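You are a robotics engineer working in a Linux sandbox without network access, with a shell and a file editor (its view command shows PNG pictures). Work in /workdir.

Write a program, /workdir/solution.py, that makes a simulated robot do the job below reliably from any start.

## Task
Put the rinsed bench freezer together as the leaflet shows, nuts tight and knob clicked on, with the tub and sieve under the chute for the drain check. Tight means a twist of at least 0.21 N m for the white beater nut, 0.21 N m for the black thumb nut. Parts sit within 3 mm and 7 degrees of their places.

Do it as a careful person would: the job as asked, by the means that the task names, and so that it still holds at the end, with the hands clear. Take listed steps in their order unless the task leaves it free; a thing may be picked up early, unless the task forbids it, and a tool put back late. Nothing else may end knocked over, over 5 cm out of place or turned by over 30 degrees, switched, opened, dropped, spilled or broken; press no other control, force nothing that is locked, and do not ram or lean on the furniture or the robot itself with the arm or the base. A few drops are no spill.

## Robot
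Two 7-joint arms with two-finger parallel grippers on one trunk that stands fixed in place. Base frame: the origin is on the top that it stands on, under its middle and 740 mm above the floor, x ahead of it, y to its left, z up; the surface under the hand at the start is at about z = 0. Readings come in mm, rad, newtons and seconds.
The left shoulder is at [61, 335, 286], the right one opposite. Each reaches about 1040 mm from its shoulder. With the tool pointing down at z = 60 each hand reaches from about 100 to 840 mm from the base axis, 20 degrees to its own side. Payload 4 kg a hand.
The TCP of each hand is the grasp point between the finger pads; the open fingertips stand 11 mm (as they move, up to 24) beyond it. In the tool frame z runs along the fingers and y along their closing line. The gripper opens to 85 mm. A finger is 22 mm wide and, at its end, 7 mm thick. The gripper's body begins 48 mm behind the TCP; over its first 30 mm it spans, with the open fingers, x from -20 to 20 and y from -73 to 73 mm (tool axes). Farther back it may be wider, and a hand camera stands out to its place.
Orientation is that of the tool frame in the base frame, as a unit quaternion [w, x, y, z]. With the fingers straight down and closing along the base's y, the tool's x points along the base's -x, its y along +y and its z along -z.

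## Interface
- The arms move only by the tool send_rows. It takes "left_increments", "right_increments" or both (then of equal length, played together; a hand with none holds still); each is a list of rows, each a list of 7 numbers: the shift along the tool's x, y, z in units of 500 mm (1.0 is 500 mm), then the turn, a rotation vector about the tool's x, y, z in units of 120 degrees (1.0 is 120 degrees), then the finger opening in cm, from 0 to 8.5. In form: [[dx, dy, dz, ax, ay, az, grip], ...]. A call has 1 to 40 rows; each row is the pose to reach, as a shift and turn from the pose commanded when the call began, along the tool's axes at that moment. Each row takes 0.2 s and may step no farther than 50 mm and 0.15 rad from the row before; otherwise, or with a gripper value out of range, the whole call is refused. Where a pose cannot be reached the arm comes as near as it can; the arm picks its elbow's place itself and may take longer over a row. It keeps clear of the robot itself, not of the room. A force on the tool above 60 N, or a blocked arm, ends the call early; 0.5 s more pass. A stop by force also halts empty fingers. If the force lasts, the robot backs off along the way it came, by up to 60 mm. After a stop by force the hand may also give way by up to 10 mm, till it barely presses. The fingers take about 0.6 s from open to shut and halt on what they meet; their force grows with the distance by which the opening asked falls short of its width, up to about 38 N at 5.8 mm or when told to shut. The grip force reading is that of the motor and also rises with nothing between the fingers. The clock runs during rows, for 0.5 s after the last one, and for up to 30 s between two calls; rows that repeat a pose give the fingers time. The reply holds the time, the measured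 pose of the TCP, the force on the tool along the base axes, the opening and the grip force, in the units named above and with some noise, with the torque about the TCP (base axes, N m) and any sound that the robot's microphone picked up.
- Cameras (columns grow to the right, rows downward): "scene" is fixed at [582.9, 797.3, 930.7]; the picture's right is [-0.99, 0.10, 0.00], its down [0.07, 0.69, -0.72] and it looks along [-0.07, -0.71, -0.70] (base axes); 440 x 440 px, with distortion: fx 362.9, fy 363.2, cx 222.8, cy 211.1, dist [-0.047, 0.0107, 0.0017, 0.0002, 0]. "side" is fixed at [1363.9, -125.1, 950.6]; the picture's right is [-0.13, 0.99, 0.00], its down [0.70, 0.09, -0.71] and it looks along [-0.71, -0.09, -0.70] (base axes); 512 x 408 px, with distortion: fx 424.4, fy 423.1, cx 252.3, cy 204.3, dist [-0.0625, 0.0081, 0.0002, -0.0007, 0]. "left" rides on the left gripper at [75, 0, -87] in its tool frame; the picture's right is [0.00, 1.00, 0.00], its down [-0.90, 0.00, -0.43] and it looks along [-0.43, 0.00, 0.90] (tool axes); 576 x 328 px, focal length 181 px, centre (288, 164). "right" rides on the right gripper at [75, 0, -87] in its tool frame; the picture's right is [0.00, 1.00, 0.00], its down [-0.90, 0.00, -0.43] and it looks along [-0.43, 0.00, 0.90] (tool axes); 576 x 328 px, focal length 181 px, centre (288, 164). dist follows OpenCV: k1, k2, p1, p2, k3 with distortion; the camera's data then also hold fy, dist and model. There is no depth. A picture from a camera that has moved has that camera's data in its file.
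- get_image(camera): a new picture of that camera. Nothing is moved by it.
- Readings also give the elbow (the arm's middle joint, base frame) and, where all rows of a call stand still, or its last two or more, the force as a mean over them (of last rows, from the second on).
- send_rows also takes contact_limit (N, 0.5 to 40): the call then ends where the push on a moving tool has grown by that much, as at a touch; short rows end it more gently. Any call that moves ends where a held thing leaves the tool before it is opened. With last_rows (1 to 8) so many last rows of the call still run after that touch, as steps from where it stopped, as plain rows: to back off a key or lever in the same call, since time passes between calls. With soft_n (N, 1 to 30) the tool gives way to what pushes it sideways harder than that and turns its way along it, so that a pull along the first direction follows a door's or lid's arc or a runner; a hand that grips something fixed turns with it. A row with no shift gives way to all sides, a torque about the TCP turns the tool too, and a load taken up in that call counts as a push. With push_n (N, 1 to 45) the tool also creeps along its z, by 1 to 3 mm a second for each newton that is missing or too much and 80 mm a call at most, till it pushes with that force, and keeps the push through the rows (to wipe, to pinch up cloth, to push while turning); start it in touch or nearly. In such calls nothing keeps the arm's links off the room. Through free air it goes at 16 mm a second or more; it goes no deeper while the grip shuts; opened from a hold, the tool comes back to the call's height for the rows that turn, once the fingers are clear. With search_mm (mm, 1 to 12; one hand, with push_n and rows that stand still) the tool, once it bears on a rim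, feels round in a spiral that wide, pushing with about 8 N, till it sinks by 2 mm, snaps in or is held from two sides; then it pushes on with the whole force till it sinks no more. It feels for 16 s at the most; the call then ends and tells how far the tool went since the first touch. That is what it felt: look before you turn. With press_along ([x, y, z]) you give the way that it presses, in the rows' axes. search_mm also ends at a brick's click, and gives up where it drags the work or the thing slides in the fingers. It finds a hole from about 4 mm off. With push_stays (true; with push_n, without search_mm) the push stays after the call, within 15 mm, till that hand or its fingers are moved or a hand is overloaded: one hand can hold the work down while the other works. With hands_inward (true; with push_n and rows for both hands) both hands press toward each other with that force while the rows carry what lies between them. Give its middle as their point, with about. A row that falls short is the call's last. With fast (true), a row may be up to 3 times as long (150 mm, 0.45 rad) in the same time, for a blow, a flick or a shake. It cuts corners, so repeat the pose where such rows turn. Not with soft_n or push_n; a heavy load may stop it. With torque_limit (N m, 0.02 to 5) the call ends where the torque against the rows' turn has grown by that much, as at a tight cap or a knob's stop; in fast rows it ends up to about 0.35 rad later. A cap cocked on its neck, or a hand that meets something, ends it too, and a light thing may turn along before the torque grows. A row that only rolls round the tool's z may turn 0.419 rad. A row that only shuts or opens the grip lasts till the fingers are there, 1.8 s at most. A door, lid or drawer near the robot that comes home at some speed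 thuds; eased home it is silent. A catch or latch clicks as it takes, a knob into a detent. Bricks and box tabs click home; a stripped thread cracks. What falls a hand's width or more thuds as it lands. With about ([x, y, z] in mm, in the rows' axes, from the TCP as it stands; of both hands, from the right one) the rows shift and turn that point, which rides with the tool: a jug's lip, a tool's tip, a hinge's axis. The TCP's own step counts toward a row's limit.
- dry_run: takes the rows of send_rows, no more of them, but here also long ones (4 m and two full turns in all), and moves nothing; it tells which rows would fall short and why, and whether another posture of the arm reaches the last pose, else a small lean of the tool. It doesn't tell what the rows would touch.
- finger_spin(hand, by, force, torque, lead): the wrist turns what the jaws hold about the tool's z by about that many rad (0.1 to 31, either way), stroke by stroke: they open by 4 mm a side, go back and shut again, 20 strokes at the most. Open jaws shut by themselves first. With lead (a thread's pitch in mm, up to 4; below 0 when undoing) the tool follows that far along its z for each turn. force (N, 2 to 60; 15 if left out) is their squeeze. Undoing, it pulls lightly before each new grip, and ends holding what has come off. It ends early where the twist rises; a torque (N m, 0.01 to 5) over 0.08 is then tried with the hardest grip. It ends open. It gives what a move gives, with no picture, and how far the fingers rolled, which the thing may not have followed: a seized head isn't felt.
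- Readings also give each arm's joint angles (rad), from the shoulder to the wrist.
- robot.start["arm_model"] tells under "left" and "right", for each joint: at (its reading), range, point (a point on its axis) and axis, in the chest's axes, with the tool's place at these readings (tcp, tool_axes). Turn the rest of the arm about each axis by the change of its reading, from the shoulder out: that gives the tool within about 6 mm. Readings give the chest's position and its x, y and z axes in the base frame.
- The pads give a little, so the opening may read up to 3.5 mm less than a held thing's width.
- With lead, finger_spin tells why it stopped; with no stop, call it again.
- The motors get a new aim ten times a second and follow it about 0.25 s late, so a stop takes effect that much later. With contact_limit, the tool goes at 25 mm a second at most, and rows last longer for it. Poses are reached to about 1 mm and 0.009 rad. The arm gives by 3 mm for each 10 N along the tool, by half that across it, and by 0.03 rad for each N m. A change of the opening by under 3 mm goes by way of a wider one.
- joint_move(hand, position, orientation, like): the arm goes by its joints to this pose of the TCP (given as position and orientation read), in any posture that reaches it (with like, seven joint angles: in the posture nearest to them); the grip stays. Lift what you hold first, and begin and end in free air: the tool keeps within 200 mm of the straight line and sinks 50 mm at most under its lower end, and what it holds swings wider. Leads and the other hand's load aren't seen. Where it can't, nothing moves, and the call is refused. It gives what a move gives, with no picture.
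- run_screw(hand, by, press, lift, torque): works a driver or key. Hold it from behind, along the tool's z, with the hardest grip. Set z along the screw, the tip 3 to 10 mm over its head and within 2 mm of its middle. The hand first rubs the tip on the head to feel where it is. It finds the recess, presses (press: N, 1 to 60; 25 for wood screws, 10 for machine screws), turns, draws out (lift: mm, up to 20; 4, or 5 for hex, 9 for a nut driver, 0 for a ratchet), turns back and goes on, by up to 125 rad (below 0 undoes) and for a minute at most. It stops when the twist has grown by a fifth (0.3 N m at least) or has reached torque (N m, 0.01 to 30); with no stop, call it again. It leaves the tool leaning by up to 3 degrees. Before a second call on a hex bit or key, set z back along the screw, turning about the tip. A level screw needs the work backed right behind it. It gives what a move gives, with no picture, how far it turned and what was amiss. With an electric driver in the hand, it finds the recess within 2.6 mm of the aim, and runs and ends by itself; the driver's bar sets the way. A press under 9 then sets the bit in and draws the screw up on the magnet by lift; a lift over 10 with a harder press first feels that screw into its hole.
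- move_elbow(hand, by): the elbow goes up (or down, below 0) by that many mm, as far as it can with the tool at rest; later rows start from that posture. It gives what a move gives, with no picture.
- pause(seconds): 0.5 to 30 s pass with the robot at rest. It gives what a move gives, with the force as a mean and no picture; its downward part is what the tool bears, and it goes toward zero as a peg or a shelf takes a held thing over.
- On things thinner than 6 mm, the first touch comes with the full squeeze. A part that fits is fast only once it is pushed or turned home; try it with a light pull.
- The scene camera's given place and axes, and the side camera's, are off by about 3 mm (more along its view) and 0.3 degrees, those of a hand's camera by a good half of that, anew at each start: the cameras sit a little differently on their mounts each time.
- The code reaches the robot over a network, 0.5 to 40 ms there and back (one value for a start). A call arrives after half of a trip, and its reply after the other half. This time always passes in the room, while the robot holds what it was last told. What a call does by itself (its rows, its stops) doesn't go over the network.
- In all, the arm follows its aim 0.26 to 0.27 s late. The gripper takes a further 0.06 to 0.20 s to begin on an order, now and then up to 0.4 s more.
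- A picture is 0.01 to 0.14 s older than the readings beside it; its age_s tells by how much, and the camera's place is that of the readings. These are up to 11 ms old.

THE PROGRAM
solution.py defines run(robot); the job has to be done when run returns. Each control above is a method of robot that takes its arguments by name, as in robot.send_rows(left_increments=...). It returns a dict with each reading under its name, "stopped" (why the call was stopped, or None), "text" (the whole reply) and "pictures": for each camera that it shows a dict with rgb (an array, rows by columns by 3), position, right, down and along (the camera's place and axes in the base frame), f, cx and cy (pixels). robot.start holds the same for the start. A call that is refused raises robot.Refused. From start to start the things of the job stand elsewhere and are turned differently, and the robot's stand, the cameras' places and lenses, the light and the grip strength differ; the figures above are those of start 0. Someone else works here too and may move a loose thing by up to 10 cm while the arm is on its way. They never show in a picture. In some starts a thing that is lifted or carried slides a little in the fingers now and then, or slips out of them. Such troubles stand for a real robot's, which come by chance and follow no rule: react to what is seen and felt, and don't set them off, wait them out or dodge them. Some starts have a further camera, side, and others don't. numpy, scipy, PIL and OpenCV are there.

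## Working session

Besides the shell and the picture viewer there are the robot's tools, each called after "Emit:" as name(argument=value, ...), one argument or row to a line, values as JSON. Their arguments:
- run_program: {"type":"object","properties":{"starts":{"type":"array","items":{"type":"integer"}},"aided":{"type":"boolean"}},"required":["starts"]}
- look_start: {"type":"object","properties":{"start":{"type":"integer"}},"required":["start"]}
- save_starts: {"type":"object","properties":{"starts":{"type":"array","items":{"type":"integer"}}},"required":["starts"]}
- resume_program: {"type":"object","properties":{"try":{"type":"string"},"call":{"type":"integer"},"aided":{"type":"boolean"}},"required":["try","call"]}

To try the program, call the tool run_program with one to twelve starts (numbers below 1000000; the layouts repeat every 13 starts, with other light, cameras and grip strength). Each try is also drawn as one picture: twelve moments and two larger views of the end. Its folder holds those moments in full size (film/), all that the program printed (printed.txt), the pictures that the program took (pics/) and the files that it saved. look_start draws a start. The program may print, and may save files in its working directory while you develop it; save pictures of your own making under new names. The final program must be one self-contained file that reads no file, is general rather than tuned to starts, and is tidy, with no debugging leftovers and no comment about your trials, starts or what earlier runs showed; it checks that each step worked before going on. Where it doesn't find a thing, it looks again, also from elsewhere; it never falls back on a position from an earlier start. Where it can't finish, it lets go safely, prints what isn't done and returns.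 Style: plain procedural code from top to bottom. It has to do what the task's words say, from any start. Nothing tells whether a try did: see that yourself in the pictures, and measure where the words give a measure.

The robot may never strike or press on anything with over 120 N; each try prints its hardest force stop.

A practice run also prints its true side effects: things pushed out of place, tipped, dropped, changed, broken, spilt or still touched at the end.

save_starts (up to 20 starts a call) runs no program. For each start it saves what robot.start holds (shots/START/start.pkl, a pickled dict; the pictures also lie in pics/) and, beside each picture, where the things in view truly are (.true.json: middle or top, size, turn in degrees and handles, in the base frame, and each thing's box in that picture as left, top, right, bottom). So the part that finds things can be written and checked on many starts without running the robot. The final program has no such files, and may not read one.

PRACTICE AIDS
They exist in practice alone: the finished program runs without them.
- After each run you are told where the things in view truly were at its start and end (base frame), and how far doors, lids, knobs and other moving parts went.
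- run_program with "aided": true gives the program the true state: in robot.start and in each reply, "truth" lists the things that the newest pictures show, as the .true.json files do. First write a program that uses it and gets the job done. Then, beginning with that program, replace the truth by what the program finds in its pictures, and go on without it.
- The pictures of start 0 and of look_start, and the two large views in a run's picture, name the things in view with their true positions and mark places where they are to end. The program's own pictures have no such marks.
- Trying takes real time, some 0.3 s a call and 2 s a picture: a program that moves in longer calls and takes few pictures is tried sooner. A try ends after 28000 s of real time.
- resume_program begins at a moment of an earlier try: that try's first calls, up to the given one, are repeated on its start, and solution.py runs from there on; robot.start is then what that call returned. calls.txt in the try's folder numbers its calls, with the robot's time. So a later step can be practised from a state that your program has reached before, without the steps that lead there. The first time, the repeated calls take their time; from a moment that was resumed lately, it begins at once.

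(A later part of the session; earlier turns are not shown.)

```bash
cd /workdir; cat src/40_plan.py src/50_survey.py
```

```text
# ---------------------------------------------------------------- grips and where the parts go

# kind: its grips, each as width between the pads, greatest lean of the hand, x, y, height of the
# fingertips, height of the middle of the gripped band, directions of the camera's side
GRIPS = {
    'gasket': [(8, 0, 72.9, 0, 4, 7, (90, 270))],
    'seal': [(23.5, 0, 0, 0, 3, 7.5, (0,))],
    'beater': [(26.8, 20, 0, 0, 32, 42, (0, 180))],
    'scraper': [(12, 30, -4, 0, 48, 57, (0, 180))],
    'white nut': [(27.4, 0, 0, 0, 4, 11, (0,))],
    'lid': [(42, 20, 0, 36.6, 8.5, 16, (0, 180))],
    'black nut': [(27.6, 0, 0, 0, 4, 11, (0,))],
    'hopper': [(57, 30, 0, 0, 32, 45, (0,))],
    'guard': [(11.5, 10, 0, 0, 9, 16, (0,))],
    'cover': [(17, 20, 0, 0, 10.5, 18, (0,))],
    'gate': [(12, 20, 0, 0, 77, 82, (0, 180))],
    'knob': [(26.5, 20, 0, 0, 5, 13, (0,))],
    'pan': [(3, 20, 50.7, 0, 10.5, 15, (90, 270)), (3, 20, 0, 60.6, 10.5, 15, (0, 180))],
    'tub': [(5, 20, 42.5, 0, 36, 45, (90, 270))],
    'sieve': [(13.6, 30, 66, 0, 22, 31.5, (0, 180))],
    'chute': [(46, 40, 0, -4, 10, 19, (90, 270))],
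}
# Further grips that only serve to bring a thing out into the open.
SPARE_GRIPS = {
    'seal': [(23.5, 40, 0, 0, 2, 8, (0,))],
    'white nut': [(27.4, 40, 0, 0, 2, 11, (0,))],
    'lid': [(42, 30, 0, 36.6, 8.5, 16, (45, 90, 135, 225, 270, 315))],
    'black nut': [(27.6, 40, 0, 0, 2, 11, (0,))],
    'guard': [(11.5, 40, 0, 0, 7, 16, (0,))],
    'cover': [(17, 40, 0, 0, 9.5, 19, (0,))],
    'knob': [(26.5, 40, 0, 0, 3, 13, (0,))],
    'sieve': [(8.8, 20, 44.1 * np.cos(np.radians(turn)), 44.1 * np.sin(np.radians(turn)), 23, 29.7,
               (turn + 90, turn - 90)) for turn in range(60, 301, 20)],
}
# kind: its grip when it lies toppled, as width between the pads, x and z on the thing, and the
# height of the fingers' lowest corner over the table
RIGHTING_GRIPS = {
    'scraper': (16.6, -4, 56, 1), 'gate': (41, 0, 82, 1), 'seal': (23.5, 0, 17.5, 1.5), 'white nut': (27.4, 0, 18, 3),
    'black nut': (27.6, 0, 18, 3), 'knob': (26.5, 0, 19, 3), 'hopper': (57, 0, 48, 16)}
TUB_TAPER = 9.0
# kind: its seats in the freezer's frame, how far over the seat it may first meet a rim, and how far
# over the seat it may be let go
SEATS = {
    'gasket': ([at(z=168)], 9, 6),
    'seal': ([at(z=95)], 67, 5),
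    'beater': ([at(z=98, yaw=90)], 64, 4),
    'scraper': ([at(0, 48.3, 101.5, 90), at(0, -48.3, 101.5, -90)], 37, 4),
    'white nut': ([at(z=155.5)], 6.5, 4),
    'lid': ([at(z=178, yaw=90)], 22, 4),
    'black nut': ([at(19.7, -91, 190.5), at(19.7, 91, 190.5)], 10, 4),
    'hopper': ([at(-36, 0, 186)], 16, 4),
    'guard': ([at(-36, 0, 218)], 26, 4),
    'cover': ([at(-36, 0, 238)], 6, 3.5),
    'gate': ([at(113.4, 0, 90, 90)], 60, 4),
    'knob': ([at(113.4, 0, 178)], 12, 4),
    'pan': ([at(192, 0, 4)], 8, 3),
    'tub': ([at(192, 0, 8)], 6, 3.5),
    'sieve': ([at(192, 0, 35, 90)], 26, 4),
    'chute': ([at(147.5, 0, 71, 90)], 18, 4),
}
SLOT_DEPTH = 21.0  # of the rack's slots


def grips_of(name, spare):
    """Each way to hold a thing that stands: what it costs, its width, and the tool's pose in the thing's frame."""
    spots = [(0, spot) for spot in GRIPS[kind_of(name)]]
    spots += [(1, spot) for spot in SPARE_GRIPS.get(kind_of(name), []) if spare]
    found = []
    for cost, (across, most, x, y, low, middle, yaws) in spots:
        for lean in range(-most, most + 1, 5 if kind_of(name) == 'scraper' else 10):
            beyond = (middle - low - 11 * abs(np.sin(np.radians(lean)))) / np.cos(np.radians(lean))
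            leaned = DOWN @ moved([0, 0, 0, 0, lean, 0]) @ at(z=beyond - tip_of(across))
            wall = moved([x, y, middle, 0, TUB_TAPER * (name == 'tub'), 0])
            found += [(cost + abs(lean) / 10, across, wall @ at(yaw=yaw) @ leaned) for yaw in yaws]
    return sorted(found, key=lambda grip: grip[0])


def righting_grips(name, leans):
    """The same for a thing that lies toppled; the fingers close along the axis that it fell about."""
    across, x, z, low = RIGHTING_GRIPS[kind_of(name)]
    found = []
    for rest in rests_of(name):
        for yaw in (90, 270):
            for lean in leans:
                pose = at(*apply(rest, [x, 0, z])[:2], low, yaw) @ DOWN @ moved([0, 0, 0, 0, lean, 0])
                pose = pose @ at(11 * np.sign(pose[2, 0].round(3)), 0, -tip_of(across))
                found.append((abs(abs(lean) - 42) / 15, across, inv(rest) @ pose))
    return sorted(found, key=lambda grip: grip[0])


def likenesses(name, pose):
    """The poses in which a thing lies just the same."""
    return [pose @ at(yaw=yaw) for yaw in range(0, 360, PERIODS.get(kind_of(name), 15))]


def awkwardness(hand, pose, rise):
    """How hard it is for the arm to hold the tool in a pose and higher by rise; 99 if it can't."""
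    stretch = max(strain(hand, pose), strain(hand, raised(pose, rise)))
    if stretch > 0 or tilt_of(pose @ DOWN) > 60:
        return 99.0
    twist, bend, last = plain_posture(hand, pose)[4:] * (1 if hand == 'right' else [1, 1, -1])
    roll = roll_of(hand, pose)
    roll = max(abs(roll), abs(roll + wrap(last - roll)))
    apart = norm(apply(pose, [[0, 0, -50], [0, 0, -WRIST]])[:, :2] - shoulder(other_than(hand))[:2], axis=1).min()
    if abs(twist) > 100 or bend > 110 or roll > 163 or apart < 143:
        return 99.0
    failures = sum(hand == tried and np.all(np.less(gap(pose, there), (200, 25))) for tried, there in barred)
    return ((roll / 120) ** 2 + max(0, roll - 145) / 6 + (twist / 80) ** 2 + max(0, stretch + 15) / 20
            + max(0, 180 - apart) / 10 + 15 * failures)


def best_stance(hand, name, poses, grip, choices, rise, bound):
    """The cheapest way for the hand to come down by rise to a grip on the thing in one of the poses.

    Returns the cost, the thing's pose and one of the choices of opening; the pose is None if none will do.
    """
    others = {other: pose for other, pose in obstacles().items() if other != name}
    best = bound, None, None
    for cost, pose in sorted(((awkwardness(hand, pose @ grip, rise), pose) for pose in poses), key=lambda o: o[0]):
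        for opening in choices:
            base = cost + (choices[0] - opening) / 12
            if base >= best[0]:
                break
            points = apply(pose @ grip, hull_points(hand_shape(opening), 7))
            path = np.vstack([points + [0, 0, lift] for lift in np.linspace(0, rise, 4)])
            room = clearance(path, others) if points[:, 2].min() > 0.5 else 0
            total = base + max(0, 10 - room) ** 2 / 15
            if room > 0.5 and total < best[0] and clearance(path, {name: pose}) > 0.5:
                best = total, pose, opening
    return best


def plan_transfer(name, source, goals, grips, rise, hands=HANDS):
    """The hand, grip and stances that best bring a thing to one of that hand's goals, or None."""
    best, plan = 50.0, None
    for awkward, across, grip in grips:
        for hand in hands:
            cost = awkward + 0.3 * (hand == 'left')
            if cost >= best:
                continue
            extra, start, opening = best_stance(
                hand, name, likenesses(name, source), grip, (min(OPEN, across + 22), across + 11), 35, best - cost)
            if start is None:
                continue
            ends = [pose for goal in goals[hand] for pose in likenesses(name, goal)]
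            more, end, parting = best_stance(
                hand, name, ends, grip, (across + 9, across + 6), rise, best - cost - extra)
            if end is not None:
                best = cost + extra + more
                plan = {'name': name, 'hand': hand, 'grip': grip, 'across': across, 'start': start,
                        'opening': opening, 'end': end, 'parting': parting, 'cost': best}
    return plan


def plan_fitting(name, source):
    """A plan that brings a standing part from the source to a free seat, or None."""
    seats, rim, slack = SEATS[kind_of(name)]
    seats = [seat for seat in seats if not any(np.allclose(seat, plan['seat']) for plan in fitted.values())]
    goals = {hand: [freezer[hand] @ raised(seat, slack) for seat in seats] for hand in HANDS}
    plan = plan_transfer(name, source, goals, grips_of(name, False), rim + 7 - slack)
    if plan:
        plan['end'] = raised(plan['end'], -slack)
        plan['seat'] = min(seats, key=lambda seat: gap(freezer[plan['hand']] @ seat, plan['end'])[0])
    return plan


def free_spots(name, pose):
    """Bare places on the table with room for a thing that lies like this, the nearest first."""
    near = crown(name, pose)[:2]
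    room = norm(apply(pose, hull_points(shape_of(name), 6))[:, :2] - near, axis=1).max() + 20
    spots = job['bare'][job['bare'][:, 3] > room, :3]
    for other, place in places.items():
        if other != name:
            tall = shape_of(other)[:, 7].max() > 120
            spots = spots[side_distance(shape_of(other), apply(inv(place), spots)).min(1) > room + 30 * tall]
    spots = spots[np.argsort(norm(spots[:, :2] - near, axis=1))]
    while len(spots):
        yield spots[0]
        spots = spots[norm(spots - spots[0], axis=1) > 70]


def plan_righting(name, source):
    """A plan that stands a toppled part up again, in the rack or on the table, or None."""
    if kind_of(name) in IN_RACK:
        goals = free_slots(name, places['rack']) if 'rack' in places else []
    else:
        goals = [at(*spot) for spot in islice(free_spots(name, source), 5)]
    grips = righting_grips(name, (-50, -42, -34, 34, 42, 50))
    return plan_transfer(name, source, dict.fromkeys(HANDS, goals), grips, 35)


def plan_onward(name, source):
    return plan_righting(name, source) if toppled(source) else plan_fitting(name, source)


def plan_aside(name):
    """A plan that puts a part, as it lies, on a bare place from which it can be taken further, or None."""
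    source, plans = places[name], []
    grips = righting_grips(name, (-20, 0, 20)) if toppled(source) else grips_of(name, True)
    round_part = kind_of(name) not in PERIODS and not toppled(source)
    for spot in islice(free_spots(name, source), 25):
        for turn in (0,) if round_part else (0, 45, -45, 90, -90, 135, -135, 180):
            goal = put_at(name, source, spot, turn)
            onward = plan_onward(name, goal)
            plan = onward and plan_transfer(name, source, dict.fromkeys(HANDS, [goal]), grips, 35)
            if plan:
                plans.append((plan['cost'] + onward['cost'] + gap(source, goal)[0] / 200, plan))
        if len(plans) > 5:
            break
    return min(plans, key=lambda option: option[0])[1] if plans else None


def lying_on(name):
    """The loose parts that would be lifted along with this one."""
    points = apply(places[name], hull_points(shape_of(name), 4))
    path = np.vstack([points + [0, 0, lift] for lift in (6, 15, 30)])
    return [other for other in loose() if other in places and other != name
            and clearance(path, {other: places[other]}) < 0]


# ---------------------------------------------------------------- the first look round

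freezer = {}  # hand: the freezer's pose as that hand measures it
doubts = []  # points round which the table is not as it was thought to be
LOOKOUTS = [(-20, -430), (170, -450), (200, -210), (-20, -210), (260, 0),
            (170, 450), (-60, 450), (-60, 220), (-230, 130), (190, 210)]  # camera places, freezer's frame


def overhead(hand, point, height=330.0):
    """A pose that holds the camera as nearly over a point as the arm allows."""
    head = heading(hand, point)
    radius = np.clip(norm(point[:2] - shoulder(hand)[:2]) - 60, 260, 640)
    return within_reach(hand, at(*shoulder(hand)[:2], height, head) @ at(radius) @ DOWN)


def hand_for(point):
    """The arm that is best placed to work over a point."""
    return min(HANDS, key=lambda hand: abs(norm(point[:2] - shoulder(hand)[:2]) - 400))


def find_freezer(views):
    fits = [refine('freezer', views, pose, [20, 20, 0, 0, 0, 6]) + (score,)
            for pose, score in candidates('freezer', views, (400, 0), 550, 3)]
    pose, quality, score = max(fits, key=lambda fit: fit[1] + fit[2] / 3)
    return pose if quality > 0.4 and score > 0.9 else None


def look_over_table(hand, shift=0):
    """Views of the part of the table that this hand is best placed for."""
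    views = []
    for point in apply(places['freezer'], np.c_[np.add(LOOKOUTS, shift), np.zeros(len(LOOKOUTS))]):
        if hand_for(point) == hand:
            travel(hand, overhead(hand, point))
            views.append(look(hand))
    return views


def measure_freezer(hand, views):
    """Measures the freezer from close by, and with that corrects the hand's camera and these views."""
    pose, close = places['freezer'], []
    for roll in (-100, 0, 100):
        yaw = heading(hand, pose[:3, 3]) + roll
        travel(hand, within_reach(hand, at(*pose[:2, 3], 250, yaw) @ at(-45) @ DOWN))
        close.append(look(hand))
    freezer[hand] = refine('freezer', close, pose, [12, 12, 0, 0, 0, 3])[0]
    for _ in range(2):
        freezer[hand], step, quality = calibrate(close + views, freezer[hand])
        mounts[hand] = step_of(moved(mounts[hand]) @ moved(step))
        for view in close + views:
            view['pose'] = view['pose'] @ moved(step)
    if quality < 0.3:
        raise Stuck(f"the {hand} hand's camera does not show the freezer as it should be")
    places['freezer'] = freezer['right']


def map_table(views, fallen=()):
    """Finds all that is still loose, and notes for each spot how much table there is round it."""
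    centre = places['freezer'][:3, 3]
    places.update(take_stock(['leaflet', 'rack'] + loose(), views, centre, 700, fallen))
    rows, columns = np.mgrid[:140, :140]
    spots = np.dstack([centre[0] - 700 + 10 * columns, centre[1] - 700 + 10 * rows, 0 * rows])
    table = plan_view(views, 'green', 0, spots[0, 0, :2], 140, 10) > 0.7
    for name in set(loose()) & set(places):
        rim = (apply(places[name], hull_points(shape_of(name), 6)) - spots[0, 0])[:, :2] / 10
        hull = cv2.convexHull(rim.round().astype(np.int32))
        table |= cv2.dilate(cv2.fillConvexPoly(np.uint8(0 * rows), hull, 1), np.ones((5, 5), np.uint8)) > 0
    room = 10 * cv2.distanceTransform(np.uint8(table), cv2.DIST_L2, 5)
    job['bare'] = np.c_[spots[table], room[table]]


def survey():
    """Finds the freezer, calibrates both hand cameras on it and finds the parts."""
    for hand in HANDS:
        aims[hand], openings[hand], mounts[hand] = tool(hand), OPEN, np.zeros(6)
    places['stand'] = at()
    views = [hand_view(camera, picture) if camera in HANDS else view_of(camera, picture)
             for camera, picture in job['pictures'].items()]
    for hand, side in zip(HANDS, (-1, 1)):
        straighten(hand, at(*shoulder(hand)[:2] + [380, side * 150], 360, side * 20) @ DOWN)
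        views.append(look(hand))
    pose = find_freezer(views)
    for hand, x, y in (('right', 400, -200), ('left', 400, 100), ('right', 500, -550), ('left', 500, 500)):
        if pose is None:
            travel(hand, overhead(hand, np.array([x, y]), 400))
            views += [look(hand), view_of('scene', call('get_image', camera='scene')['pictures']['scene'])]
            pose = find_freezer(views)
    if pose is None:
        raise Stuck('the freezer is not to be seen')
    places['freezer'] = pose
    table = []
    for hand in HANDS:
        views = look_over_table(hand)
        measure_freezer(hand, views)
        table += views
    map_table(table)


def look_round(point):
    """Views of the table round a point, from three sides."""
    hand, views = hand_for(point), []
    for turn in (0, 120, 240):
        travel(hand, overhead(hand, apply(at(*point[:2], 0, heading(hand, point) + turn), [90, 0, 0]), 270))
        views.append(look(hand))
    return views


def things_round(point):
    """The loose things near a point; the rack and what stands in it count as one."""
    return [name for name in ['rack'] + loose() if name in places
            and norm(places['rack' if in_slot(name, places[name]) else name][:2, 3] - point[:2]) < 200]


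def seek(name):
    """Looks again wherever something was amiss, and then over the whole table if this part is still missing."""
    while doubts:
        near = doubts.pop()
        lost = [other for other in loose() if other not in places]
        places.update(take_stock(lost + things_round(near), look_round(near), near, 300, lost))
    for shift in (0, 70):
        if name not in places:
            map_table([view for hand in HANDS for view in look_over_table(hand, shift)], [name])
    if name not in places:
        raise Stuck(f'the {name} is not to be seen')
```

```bash
cd /workdir; cat src/60_handle.py src/70_run.py dev_head.py
```

```text
# ---------------------------------------------------------------- picking up and putting down


def check_hold(hand):
    if hand in held and width(hand) < max(job['gripped'] - 2.5, job['gripped'] / 2):
        doubts.append(load_pose(hand)[:3, 3])
        raise Trouble(f'the {held.pop(hand)[0]} has slipped out of the fingers')


def lose(name, why):
    doubts.append(places.pop(name)[:3, 3])
    raise Trouble(why)


def load_pose(hand):
    return tool(hand) @ held[hand][1]


def glide(hand, pose, limit, step=48.0):
    """Moves gently to the pose. Returns whether the hand met something on the way."""
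    aims[hand] = tool(hand)
    ended = move(hand, pose, step=step, contact_limit=limit)
    check_hold(hand)
    if ended == 'out of reach':
        fall_short(hand, pose)
    return ended is not None


def arrive(hand, pose, limit=6):
    """Glides to a pose where nothing should be in the way. Returns whether the hand got there."""
    for _ in range(2):
        if gap(tool(hand), pose)[0] < 1 or not glide(hand, pose, limit):
            return True
    return gap(tool(hand), pose)[0] < 2.5


def rise(hand, height):
    glide(hand, raised(tool(hand), height), 10)


def vantage(hand, stance, point):
    """A pose, turned like the stance, from which the hand's camera sees the point from close by."""
    points = body_points(hand)
    for depth in (135, 160, 185, 210):
        for aside in (75, 50, 25, 0):
            pose = stance.copy()
            pose[:3, 3] += point - apply(stance, [aside, 0, CAMERA[2] + depth])
            pose = within_reach(hand, pose)
            room = min(apply(pose, points)[:, 2].min(), clearance(apply(pose, points), obstacles()))
            if room > 12 and awkwardness(hand, pose, 0) < 15:
                return pose
    return within_reach(hand, raised(stance, 100))


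def look_closely(hand, stance, point):
    pose = vantage(hand, stance, point)
    travel(hand, pose)
    if not arrive(hand, pose):
        doubts.append(pose[:3, 3])
        raise Trouble(f'the {hand} hand met something on its way down')
    return look(hand)


def locate(plan):
    """The part's pose as seen from close by."""
    name, pose, play = plan['name'], plan['start'], 8
    views = [look_closely(plan['hand'], pose @ plan['grip'], crown(name, pose))]
    if in_slot(name, pose):
        rack, quality = settle('rack', views, places['rack'], play)
        if quality < 0.3 or gap(rack, places['rack'])[0] > play:
            lose(name, 'the rack is not where it was')
        pose, play = rack @ inv(places['rack']) @ pose, 2.5
    found, quality = settle(name, views, pose, play)
    if quality < 0.35 or gap(found, pose)[0] > 2 + play:
        lose(name, f'the {name} is not where it was')
    return found


def draw_out(hand):
    """Draws the held part, level with the table, away from under the freezer's body."""
    name = held[hand][0]
    part = apply(load_pose(hand), hull_points(shape_of(name), 6))
    others = {other: pose for other, pose in places.items() if other != 'freezer'}

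    def room(shift):
        return side_distance(SHAPES['freezer'][:1], apply(inv(freezer[hand]), part + shift)).min()

    if part[:, 2].min() < 5 and room(0) < 4:
        points = apply(tool(hand), body_points(hand))
        shifts = [apply(at(yaw=turn), [length, 0, 1]) for length in range(5, 70, 5) for turn in range(0, 360, 15)]
        shift = min((shift for shift in shifts if room(shift) > 8),
                    key=lambda shift: norm(shift) - 4 * min(4, clearance(points + shift, others)))
        arrive(hand, at(*shift) @ tool(hand))
        return shift * [1, 1, 0]
    return np.zeros(3)


def pick_up(plan):
    """Looks at the part from close by, grips it and lifts it clear."""
    name, hand, grip = plan['name'], plan['hand'], plan['grip']
    job['plan'], openings[hand] = plan, plan['opening']
    places[name] = pose = locate(plan)
    travel(hand, pose @ grip)
    if not arrive(hand, pose @ grip):
        lose(name, f'the fingers met something on their way to the {name}')
    set_fingers(hand, 0)
    if abs(width(hand) - plan['across']) > min(3, plan['across'] / 2):
        lose(name, f'the fingers did not shut on the {name} as they should')
    miss = inv(tool(hand)) @ places.pop(name) @ grip
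    miss[1, 3] = 0
    held[hand], job['gripped'] = (name, miss @ inv(grip)), width(hand)
    plan['start'] = at(*draw_out(hand)) @ pose
    if not arrive(hand, raised(tool(hand), 30), 12):
        arrive(hand, plan['start'] @ grip)
        let_go(hand, plan['opening'])
        lose(name, f'the {name} does not come up freely')


def carry(hand, pose):
    """Takes the held part to a pose in free air; on the way it looks how a wide part lies in the fingers."""
    name, grip = held[hand]
    travel(hand, pose @ inv(grip))
    check_hold(hand)
    if radius_of(shape_of(name)) > 40:
        view, pads = look(hand), tool(hand) @ at(z=15)
        seen, quality = refine(name, [view], load_pose(hand), [3, 0.7, 6, 1, 8, 1], pads)
        step = step_of(inv(pads) @ seen @ inv(load_pose(hand)) @ pads)
        if quality > 0.3:
            trusted = [1, 1, 1, 0, 1, 1] if abs(step[4]) > 3 else [1, 1, 0, 0, 0, 1]
            held[hand] = name, at(z=15) @ moved(step * trusted) @ at(z=-15) @ grip
    if not arrive(hand, pose @ inv(held[hand][1])):
        doubts.append(pose[:3, 3])
        raise Trouble(f'the {name} met something on its way down')


def press(hand, force, **options):
    """Pushes straight down with this force."""
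    call('send_rows', **increments(hand, [aims[hand]] * (2 if options else 8)), push_n=force,
         press_along=[*map(float, -aims[hand][2, :3])], **options)
    aims[hand] = tool(hand)
    check_hold(hand)


def insert(hand, seat, rim, slack):
    """Lowers the held part into a seat, feeling for the way where it bears on a rim."""
    name = held[hand][0]
    # A long or wide part would swing in the fingers if it were dragged over the rim.
    delicate = name in ('gate', 'lid')
    steps = np.array([0, 1, -1, 2, -2] if delicate else [0, 2, -2]) * 0.8
    nudges = sorted(((x, y) for x in steps for y in steps), key=norm)

    def go(nudge, height, limit=5, step=48.0):
        return glide(hand, seat @ at(*nudge, height) @ inv(held[hand][1]), limit, step)

    def short():
        return load_pose(hand)[2, 3] - seat[2, 3]

    # The chute has to pass in under the knob.
    carry(hand, seat @ at(0, -22 * (name == 'chute'), rim + 7))
    clear = rim + 5
    for nudge in nudges[:25 if delicate else 5]:
        go(nudge, clear)
        if not go(nudge, rim - 4, 3, 0.9 if delicate else 2):
            go(nudge, -6)
        for _ in range(2):
            if short() > slack and (short() < rim - 3 or not delicate):
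                press(hand, 8, search_mm=3)
                if short() > slack:
                    glide(hand, raised(tool(hand), -short() - 6), 5)
        if short() <= slack and norm(load_pose(hand)[:2, 3] - seat[:2, 3]) < 4:
            return
        clear = max(clear, short() + 3)
        rise(hand, clear - short())
    raise Trouble(f'the {name} does not go in')


def let_go(hand, opening):
    """Opens the fingers and takes them straight up."""
    places[held[hand][0]] = load_pose(hand)
    del held[hand]
    set_fingers(hand, opening)
    rise(hand, 20)


def set_down(plan, pose):
    """Stands the held part on the table or in the rack."""
    name, hand = plan['name'], plan['hand']
    if in_slot(name, pose):
        insert(hand, pose, SLOT_DEPTH, 4)
    else:
        carry(hand, raised(pose, 12))
        glide(hand, raised(pose, -8) @ inv(held[hand][1]), 4, 2)
    let_go(hand, plan['across'] + 6)
    places[name] = at(*places[name][:2, 3] - pose[:2, 3]) @ pose


def shift(name, plan):
    """Takes a part to another place on the table or into the rack."""
    if plan is None:
        raise Stuck(f'no grip gets the {name} out from where it lies')
    pick_up(plan)
    set_down(plan, plan['end'])


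def recover():
    """After a step went wrong: puts down what is held and takes the fingers out of harm's way."""
    plan = job['plan']
    name, hand, start = plan['name'], plan['hand'], plan['start']
    for pose in [start] + [put_at(name, start, spot) for spot in islice(free_spots(name, start), 3)]:
        try:
            aims.update({hand: tool(hand) for hand in HANDS})
            check_hold(hand)
            if hand in held:
                set_down(plan, pose)
            else:
                set_fingers(hand, max(width(hand), plan['across']) + 8)
                glide(hand, within_reach(hand, raised(tool(hand), 30)), 10)
            return
        except Trouble as trouble:
            print(f'Also: {trouble}')
    if hand in held:
        glide(hand, raised(tool(hand), -load_pose(hand)[2, 3]), 4)
        let_go(hand, plan['across'] + 6)


# ---------------------------------------------------------------- fitting

TWIST = 0.3  # N m, to which the nuts are tightened
PITCH = 1.0  # of their threads


def press_gasket(hand):
    """Presses the gasket down round the neck with the shut fingers."""
    openings[hand] = 0
    for turn in (30, 150, 270):
        point = apply(freezer[hand] @ at(yaw=turn), [73, 0, 178 + tip_of(0)])
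        pose = at(*point, heading(hand, point)) @ DOWN
        travel(hand, raised(pose, 14))
        glide(hand, raised(pose, -5), 8)
        if tool(hand)[2, 3] - point[2] > 2.5:
            press(hand, 8, search_mm=3)
        rise(hand, 12)


def spin(plan, turns):
    """Turns the nut between the fingers by so many turns at most. Returns its turns and whether it is tight."""
    hand, way, done, tight = plan['hand'], np.sign(turns), 0.0, False
    for _ in range(8):
        if not tight and abs(turns - done) > 0.1:
            reply = call('finger_spin', hand=hand, by=float(np.clip(2 * np.pi * (turns - done), -31, 31)), force=25,
                         torque=TWIST if way > 0 else 2 * TWIST, lead=float(way * PITCH))
            done += way * abs(reply['fingers rolled']) / (2 * np.pi)
            tight = 'twist' in (reply['stopped'] or '')
    aims[hand], openings[hand] = tool(hand), width(hand)
    places[plan['name']] = plan['end'] = raised(plan['end'], -done * PITCH)
    return done, tight


def screw_on(plan, turns):
    """Starts the held nut on its thread and runs it down; one that binds at once is backed off again."""
    del held[plan['hand']]
    for _ in range(3):
        done, tight = spin(plan, turns)
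        if not tight or done > 3:
            return rise(plan['hand'], 20)
        spin(plan, -done - 0.3)
    raise Stuck(f"the {plan['name']} binds on its thread")


def tighten(*names):
    """Grips these nuts anew, one after the other, till none of them turns any further."""
    for _ in range(4):
        turned = 0
        for name in names:
            plan = fitted[name]
            hand, stance = plan['hand'], plan['end'] @ plan['grip']
            openings[hand] = plan['across'] + 12
            travel(hand, stance)
            done, tight = spin(plan, 5) if arrive(hand, stance) else (0, False)
            rise(hand, 20)
            turned += done if tight else 1
        if turned < 0.15:
            return
    raise Stuck(f"the {' and the '.join(names)} did not get tight")


def inspect(plan):
    """Looks whether the part sits in its seat."""
    name, hand, seat = plan['name'], plan['hand'], plan['end']
    move(hand, within_reach(hand, raised(aims[hand], max(30, SEATS[kind_of(name)][1] - 10))))
    spread = np.array([3, 3, 2, 1.5, 1.5, 3 * (kind_of(name) in PERIODS)])
    views = [look(hand)]
    pose, quality = refine(name, views, seat, spread)
    if quality < 0.35 or norm(pose[:2, 3] - seat[:2, 3]) > 3:
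        views.append(look_closely(hand, seat @ plan['grip'], crown(name, seat)))
        pose, quality = max((refine(name, views, seat, spread * wide) for wide in (1, 4)), key=lambda fit: fit[1])
    if quality < 0.3:
        take_stock([name], look_round(seat[:3, 3]), seat[:3, 3], 400, [name])
        if name in places:
            raise Trouble(f'the {name} has fallen off')
    elif norm(pose[:2, 3] - seat[:2, 3]) > 3.5:
        places[name] = pose
        raise Trouble(f'the {name} sits beside its place')
    places[name], fitted[name] = seat, plan


def install(plan):
    """Fetches a part that can be taken straight to its seat, and makes it fast there."""
    name, hand = plan['name'], plan['hand']
    pick_up(plan)
    job['heard'] = ''
    insert(hand, plan['end'], *SEATS[kind_of(name)][1:])
    if name == 'knob' and 'snap' not in job['heard']:
        press(hand, 20)
    if 'nut' in name:
        # The first of the lid's nuts stays loose till the second is on, so that the lid lies level.
        screw_on(plan, 4.5 if name == 'black nut 1' else 9)
    else:
        let_go(hand, plan['parting'])
    if name == 'gasket':
        press_gasket(hand)
    inspect(plan)


def fit(name):
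    """Gets a part into its seat; whatever goes wrong, it looks again and begins anew."""
    barred.clear()
    for _ in range(14):
        try:
            seek(name)
            above = lying_on(name)
            plan = None if above else plan_onward(name, places[name])
            if plan is None:
                first = (above + [name])[0]
                shift(first, plan_aside(first))
            elif toppled(places[name]):
                shift(name, plan)
            else:
                return install(plan)
        except Trouble as trouble:
            print(f'Trying again: {trouble}')
            if 'plan' in job:
                recover()
    raise Stuck(f'the {name} could not be fitted')


# ---------------------------------------------------------------- the job

def run(robot):
    job.update(robot.start, robot=robot)
    try:
        survey()
        for name in PARTS:
            fit(name)
            if name == 'white nut':
                tighten(name)
            elif name == 'black nut 2':
                tighten('black nut 1', name)
        print('The freezer is put together.')
    except (Trouble, Stuck) as trouble:
        print(f'Stopped: {trouble}. Not done:', ', '.join(loose()))
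    for hand in HANDS:
        try:
            park(hand)
        except Trouble as trouble:
            print(f'Also: {trouble}')
import pickle, time, sys, os
np.set_printoptions(suppress=True, precision=1, linewidth=200)
SKIP_SPIN = False
RESUME = None
ONLY = None
LOG = open('log.txt', 'w')
def log(*a):
    print(f"[{COUNT[0]} {job['time_s']:.0f}s]", *[round(float(x), 2) if isinstance(x, (float, np.floating)) else x for x in a], file=LOG, flush=True)
_print = print
def print(*a, **k):
    _print(*a, **k)
    if 'file' not in k: log('PRINT', *a)
NAMES = {'shaft seal': 'seal', 'lid gasket': 'gasket', 'small beater': 'beater', 'barrel lid': 'lid', 'feed hopper': 'hopper', 'finger guard': 'guard', 'hopper cover': 'cover', 'outlet gate': 'gate', 'drip pan': 'pan', 'drain tub': 'tub', 'small sieve': 'sieve', 'outlet chute': 'chute', 'white beater nut': 'white nut', 'black thumb nut': 'black nut', 'scraper': 'scraper', 'red knob': 'knob'}
def extra(reply):
    return ' / '.join(l for l in reply['text'].split('\n') if l and not l.startswith(('left_', 'right_', 'chest', 'time_s', 'left joints', 'right joints', 'stopped', 'picture', 'Picture')))
COUNT = [0]; META = []
def who(depth=2):
    f = sys._getframe(depth); out = []
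    while f and len(out) < 3:
        if f.f_code.co_name not in ('call', 'move', '<listcomp>', '<genexpr>', 'go', 'glide', 'wrapped', 'look', 'refine'): out.append(f.f_code.co_name)
        f = f.f_back
    return '<'.join(out)
_call = call
def call(control, **arguments):
    COUNT[0] += 1
    reply = _call(control, **arguments)
    hand = arguments.get('hand') or ('left' if 'left_increments' in arguments else 'right' if 'right_increments' in arguments else None)
    if hand:
        opts = {k: v for k, v in arguments.items() if k in ('contact_limit', 'push_n', 'search_mm', 'by', 'torque')}
        load = ''
        if hand in held and hand in freezer:
            P = inv(freezer[hand]) @ load_pose(hand); load = f'load {P[:3, 3]} t{tilt_of(P):.0f}'
        log('   .', who(), hand[0], control[:6], opts or '', np.array(job[hand + '_position']), 'w', width(hand), 'F', np.array(job[hand + '_wrist_force']), load, (reply['stopped'] or '')[:130], extra(reply)[:200])
    return reply
def truth_near(name, P):
    c = apply(P, [34.5 * (name == 'sieve'), 0, (shape_of(name)[:, 7].max()) / 2])
    T = [t for t in job.get('truth') or [] if NAMES.get(t['name']) == kind_of(name)]
    if not T: return ''
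    t = min(T, key=lambda t: norm(c - t['centre']))
    return f"TRUE-est {np.array(t['centre']) - c} tilt {t['tilt']}" + (f" yaw {(t['yaw'] - yaw_of(P) + 90) % 180 - 90:.0f}" if kind_of(name) in PERIODS else '')
_look = look
def look(hand):
    v = _look(hand)
    META.append(dict(n=COUNT[0], hand=hand, who=who(), view={k: x for k, x in v.items() if k not in ('image', 'free')}, tool=tool(hand), width=width(hand), held=dict(held), places=dict(places), truth=job.get('truth'), name=job.get('plan', {}).get('name')))
    pickle.dump(META, open('meta.pkl', 'wb'))
    return v
_refine = refine
def refine(name, views, pose, spread, frame=None):
    new, q = _refine(name, views, pose, spread, frame)
    w = who()
    if 'find' not in w and 'freezer' not in w and '<genexpr><find' not in w:
        fr = pose if frame is None else frame
        log('  FIT', name, w, step_of(inv(fr) @ new @ inv(pose) @ fr), q, truth_near(name, new if 'locate' in w else pose))
    return new, q
_take_stock = take_stock
def take_stock(names, *a):
    r = _take_stock(names, *a); log('STOCK', [(n, [*places[n][:2, 3].round().astype(int).tolist(), round(yaw_of(places[n])), round(tilt_of(places[n]))] if n in places else None) for n in names]); return r
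_pick_up = pick_up
def pick_up(plan):
    h = plan['hand']; log('PICK', plan['name'], h, 'lean', round(tilt_of(plan['grip'] @ DOWN)), 'rolls', round(roll_of(h, plan['start'] @ plan['grip'])), round(roll_of(h, plan['end'] @ plan['grip'])), 'open', plan['opening'], plan['parting'], plan['start'][:3, 3], '->', plan['end'][:3, 3])
    _pick_up(plan)
def save_state(tag):
    pickle.dump(dict(places=places, freezer=freezer, mounts=mounts, tints=tints, held=held, openings=openings, aims=aims, fitted=fitted, doubts=doubts, job={k: job[k] for k in ('arm_model', 'bare', 'plan') if k in job}), open(f'state_{COUNT[0]}.pkl', 'wb')); log('STATE', COUNT[0], tag)
_survey = survey
def survey():
    if RESUME:
        s = pickle.load(open(f'/workdir/runs/{RESUME[0]}/state_{RESUME[1]}.pkl', 'rb')); COUNT[0] = RESUME[1]
        s.pop('missed', None); doubts.extend(s.pop('doubts', []))
        for k, v in s.items(): globals()[k].update(v)
        call('pause', seconds=0.5)
    else:
        _survey(); log('FREEZER', step_of(freezer['right']), step_of(freezer['left'])); save_state('survey')
_fit = fit
def fit(name):
    if name in fitted or (ONLY and name not in ONLY): return
    _fit(name); save_state(name)
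_spin = spin
def spin(plan, turns):
    if SKIP_SPIN:
        set_fingers(plan['hand'], 40); places[plan['name']] = plan['end']; return 4, True
    r = _spin(plan, turns); log('SPIN', plan['name'], r, plan['end'][:3, 3]); return r
_tighten = tighten
def tighten(*names):
    if not SKIP_SPIN and not (RESUME and ('hopper' if len(names) > 1 else 'lid') in fitted): _tighten(*names)
_find = find
def find(name, views, centre, span, fallen):
    r = _find(name, views, centre, span, fallen)
    if fallen: log('FOUND', name, None if r is None else step_of(r), '' if r is None else truth_near(name, r))
    return r
_glide = glide
def glide(hand, pose, limit, step=48.0):
    before = aims[hand][:3, 3] - tool(hand)[:3, 3]
    r = _glide(hand, pose, limit, step)
    if not r: RES.append((who(), *before, *(tool(hand)[:3, 3] - pose[:3, 3]))); pickle.dump(RES, open('res.pkl', 'wb'))
    return r
RES = []
```

```bash
cd /workdir; cat tools/ev.py; ls runs | tail -15; grep -n "PRINT\|STATE" runs/024_start34/log.txt
```

```text
import sys,re,glob
# prints the lines round troubles, compactly
def short(l):
    l=re.sub(r'stopped in row (\d+) \((\w+) hand\): ',r'STOP\1 ',l); l=l.replace('the force on the tool changed by as much as was asked','touch')
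    l=re.sub(r'; the commanded.*?(one|line|lin|$)','',l); l=l.replace('send_r ','').replace("{'contact_limit': ",'{').replace('sight_load','sight')
    l=re.sub(r'<fit(<fit)?','',l); l=re.sub(r' +',' ',l); l=l.replace('[ ','[').replace(' ]',']').replace('pick_up<pick_up','pick'); return l.rstrip()[:W]
W=200
if __name__=='__main__':
    run,a,b=sys.argv[1],int(sys.argv[2]),int(sys.argv[3])
    for l in open(glob.glob(f'/workdir/runs/*{run}/log.txt')[-1]):
        m=re.match(r'\[(\d+) ',l)
        if m and a<=int(m[1])<=b and (len(sys.argv)<5 or re.search(sys.argv[4],l)): print(short(l))
021_start4
022_start4
023_start10
024_start33
024_start34
024_start35
024_start36
024_start37
024_start38
024_start39
024_start40
024_start41
024_start42
024_start43
024_start44
25:[58 91s] STATE 58 survey
54:[88 169s] STATE 88 gasket
73:[107 212s] STATE 107 seal
125:[159 406s] PRINT Trying again: the beater does not go in
150:[186 452s] STATE 186 beater
169:[204 489s] STATE 204 scraper 1
188:[222 525s] STATE 222 scraper 2
209:[242 739s] STATE 242 white nut
242:[275 797s] STATE 275 lid
262:[294 944s] STATE 294 black nut 1
283:[314 1165s] STATE 314 black nut 2
322:[349 1311s] STATE 349 hopper
340:[367 1339s] STATE 367 guard
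359:[386 1373s] STATE 386 cover
378:[404 1403s] STATE 404 gate
396:[422 1432s] STATE 422 knob
415:[442 1465s] STATE 442 pan
434:[462 1506s] STATE 462 tub
444:[471 1520s] PRINT Trying again: the right hand was stopped on its way: stopped in row 7 (right hand): the held thing left the tool; the commanded pose is now the measured one
445:[471 1520s] PRINT Also: the sieve has slipped out of the fingers
471:[518 1601s] PRINT Trying again: the sieve is not where it was
485:[535 1635s] PRINT Trying again: the sieve is not where it was
522:[577 1711s] PRINT Trying again: the sieve sits beside its place
543:[599 1740s] STATE 599 sieve
562:[619 1769s] STATE 619 chute
563:[619 1769s] PRINT The freezer is put together.
```

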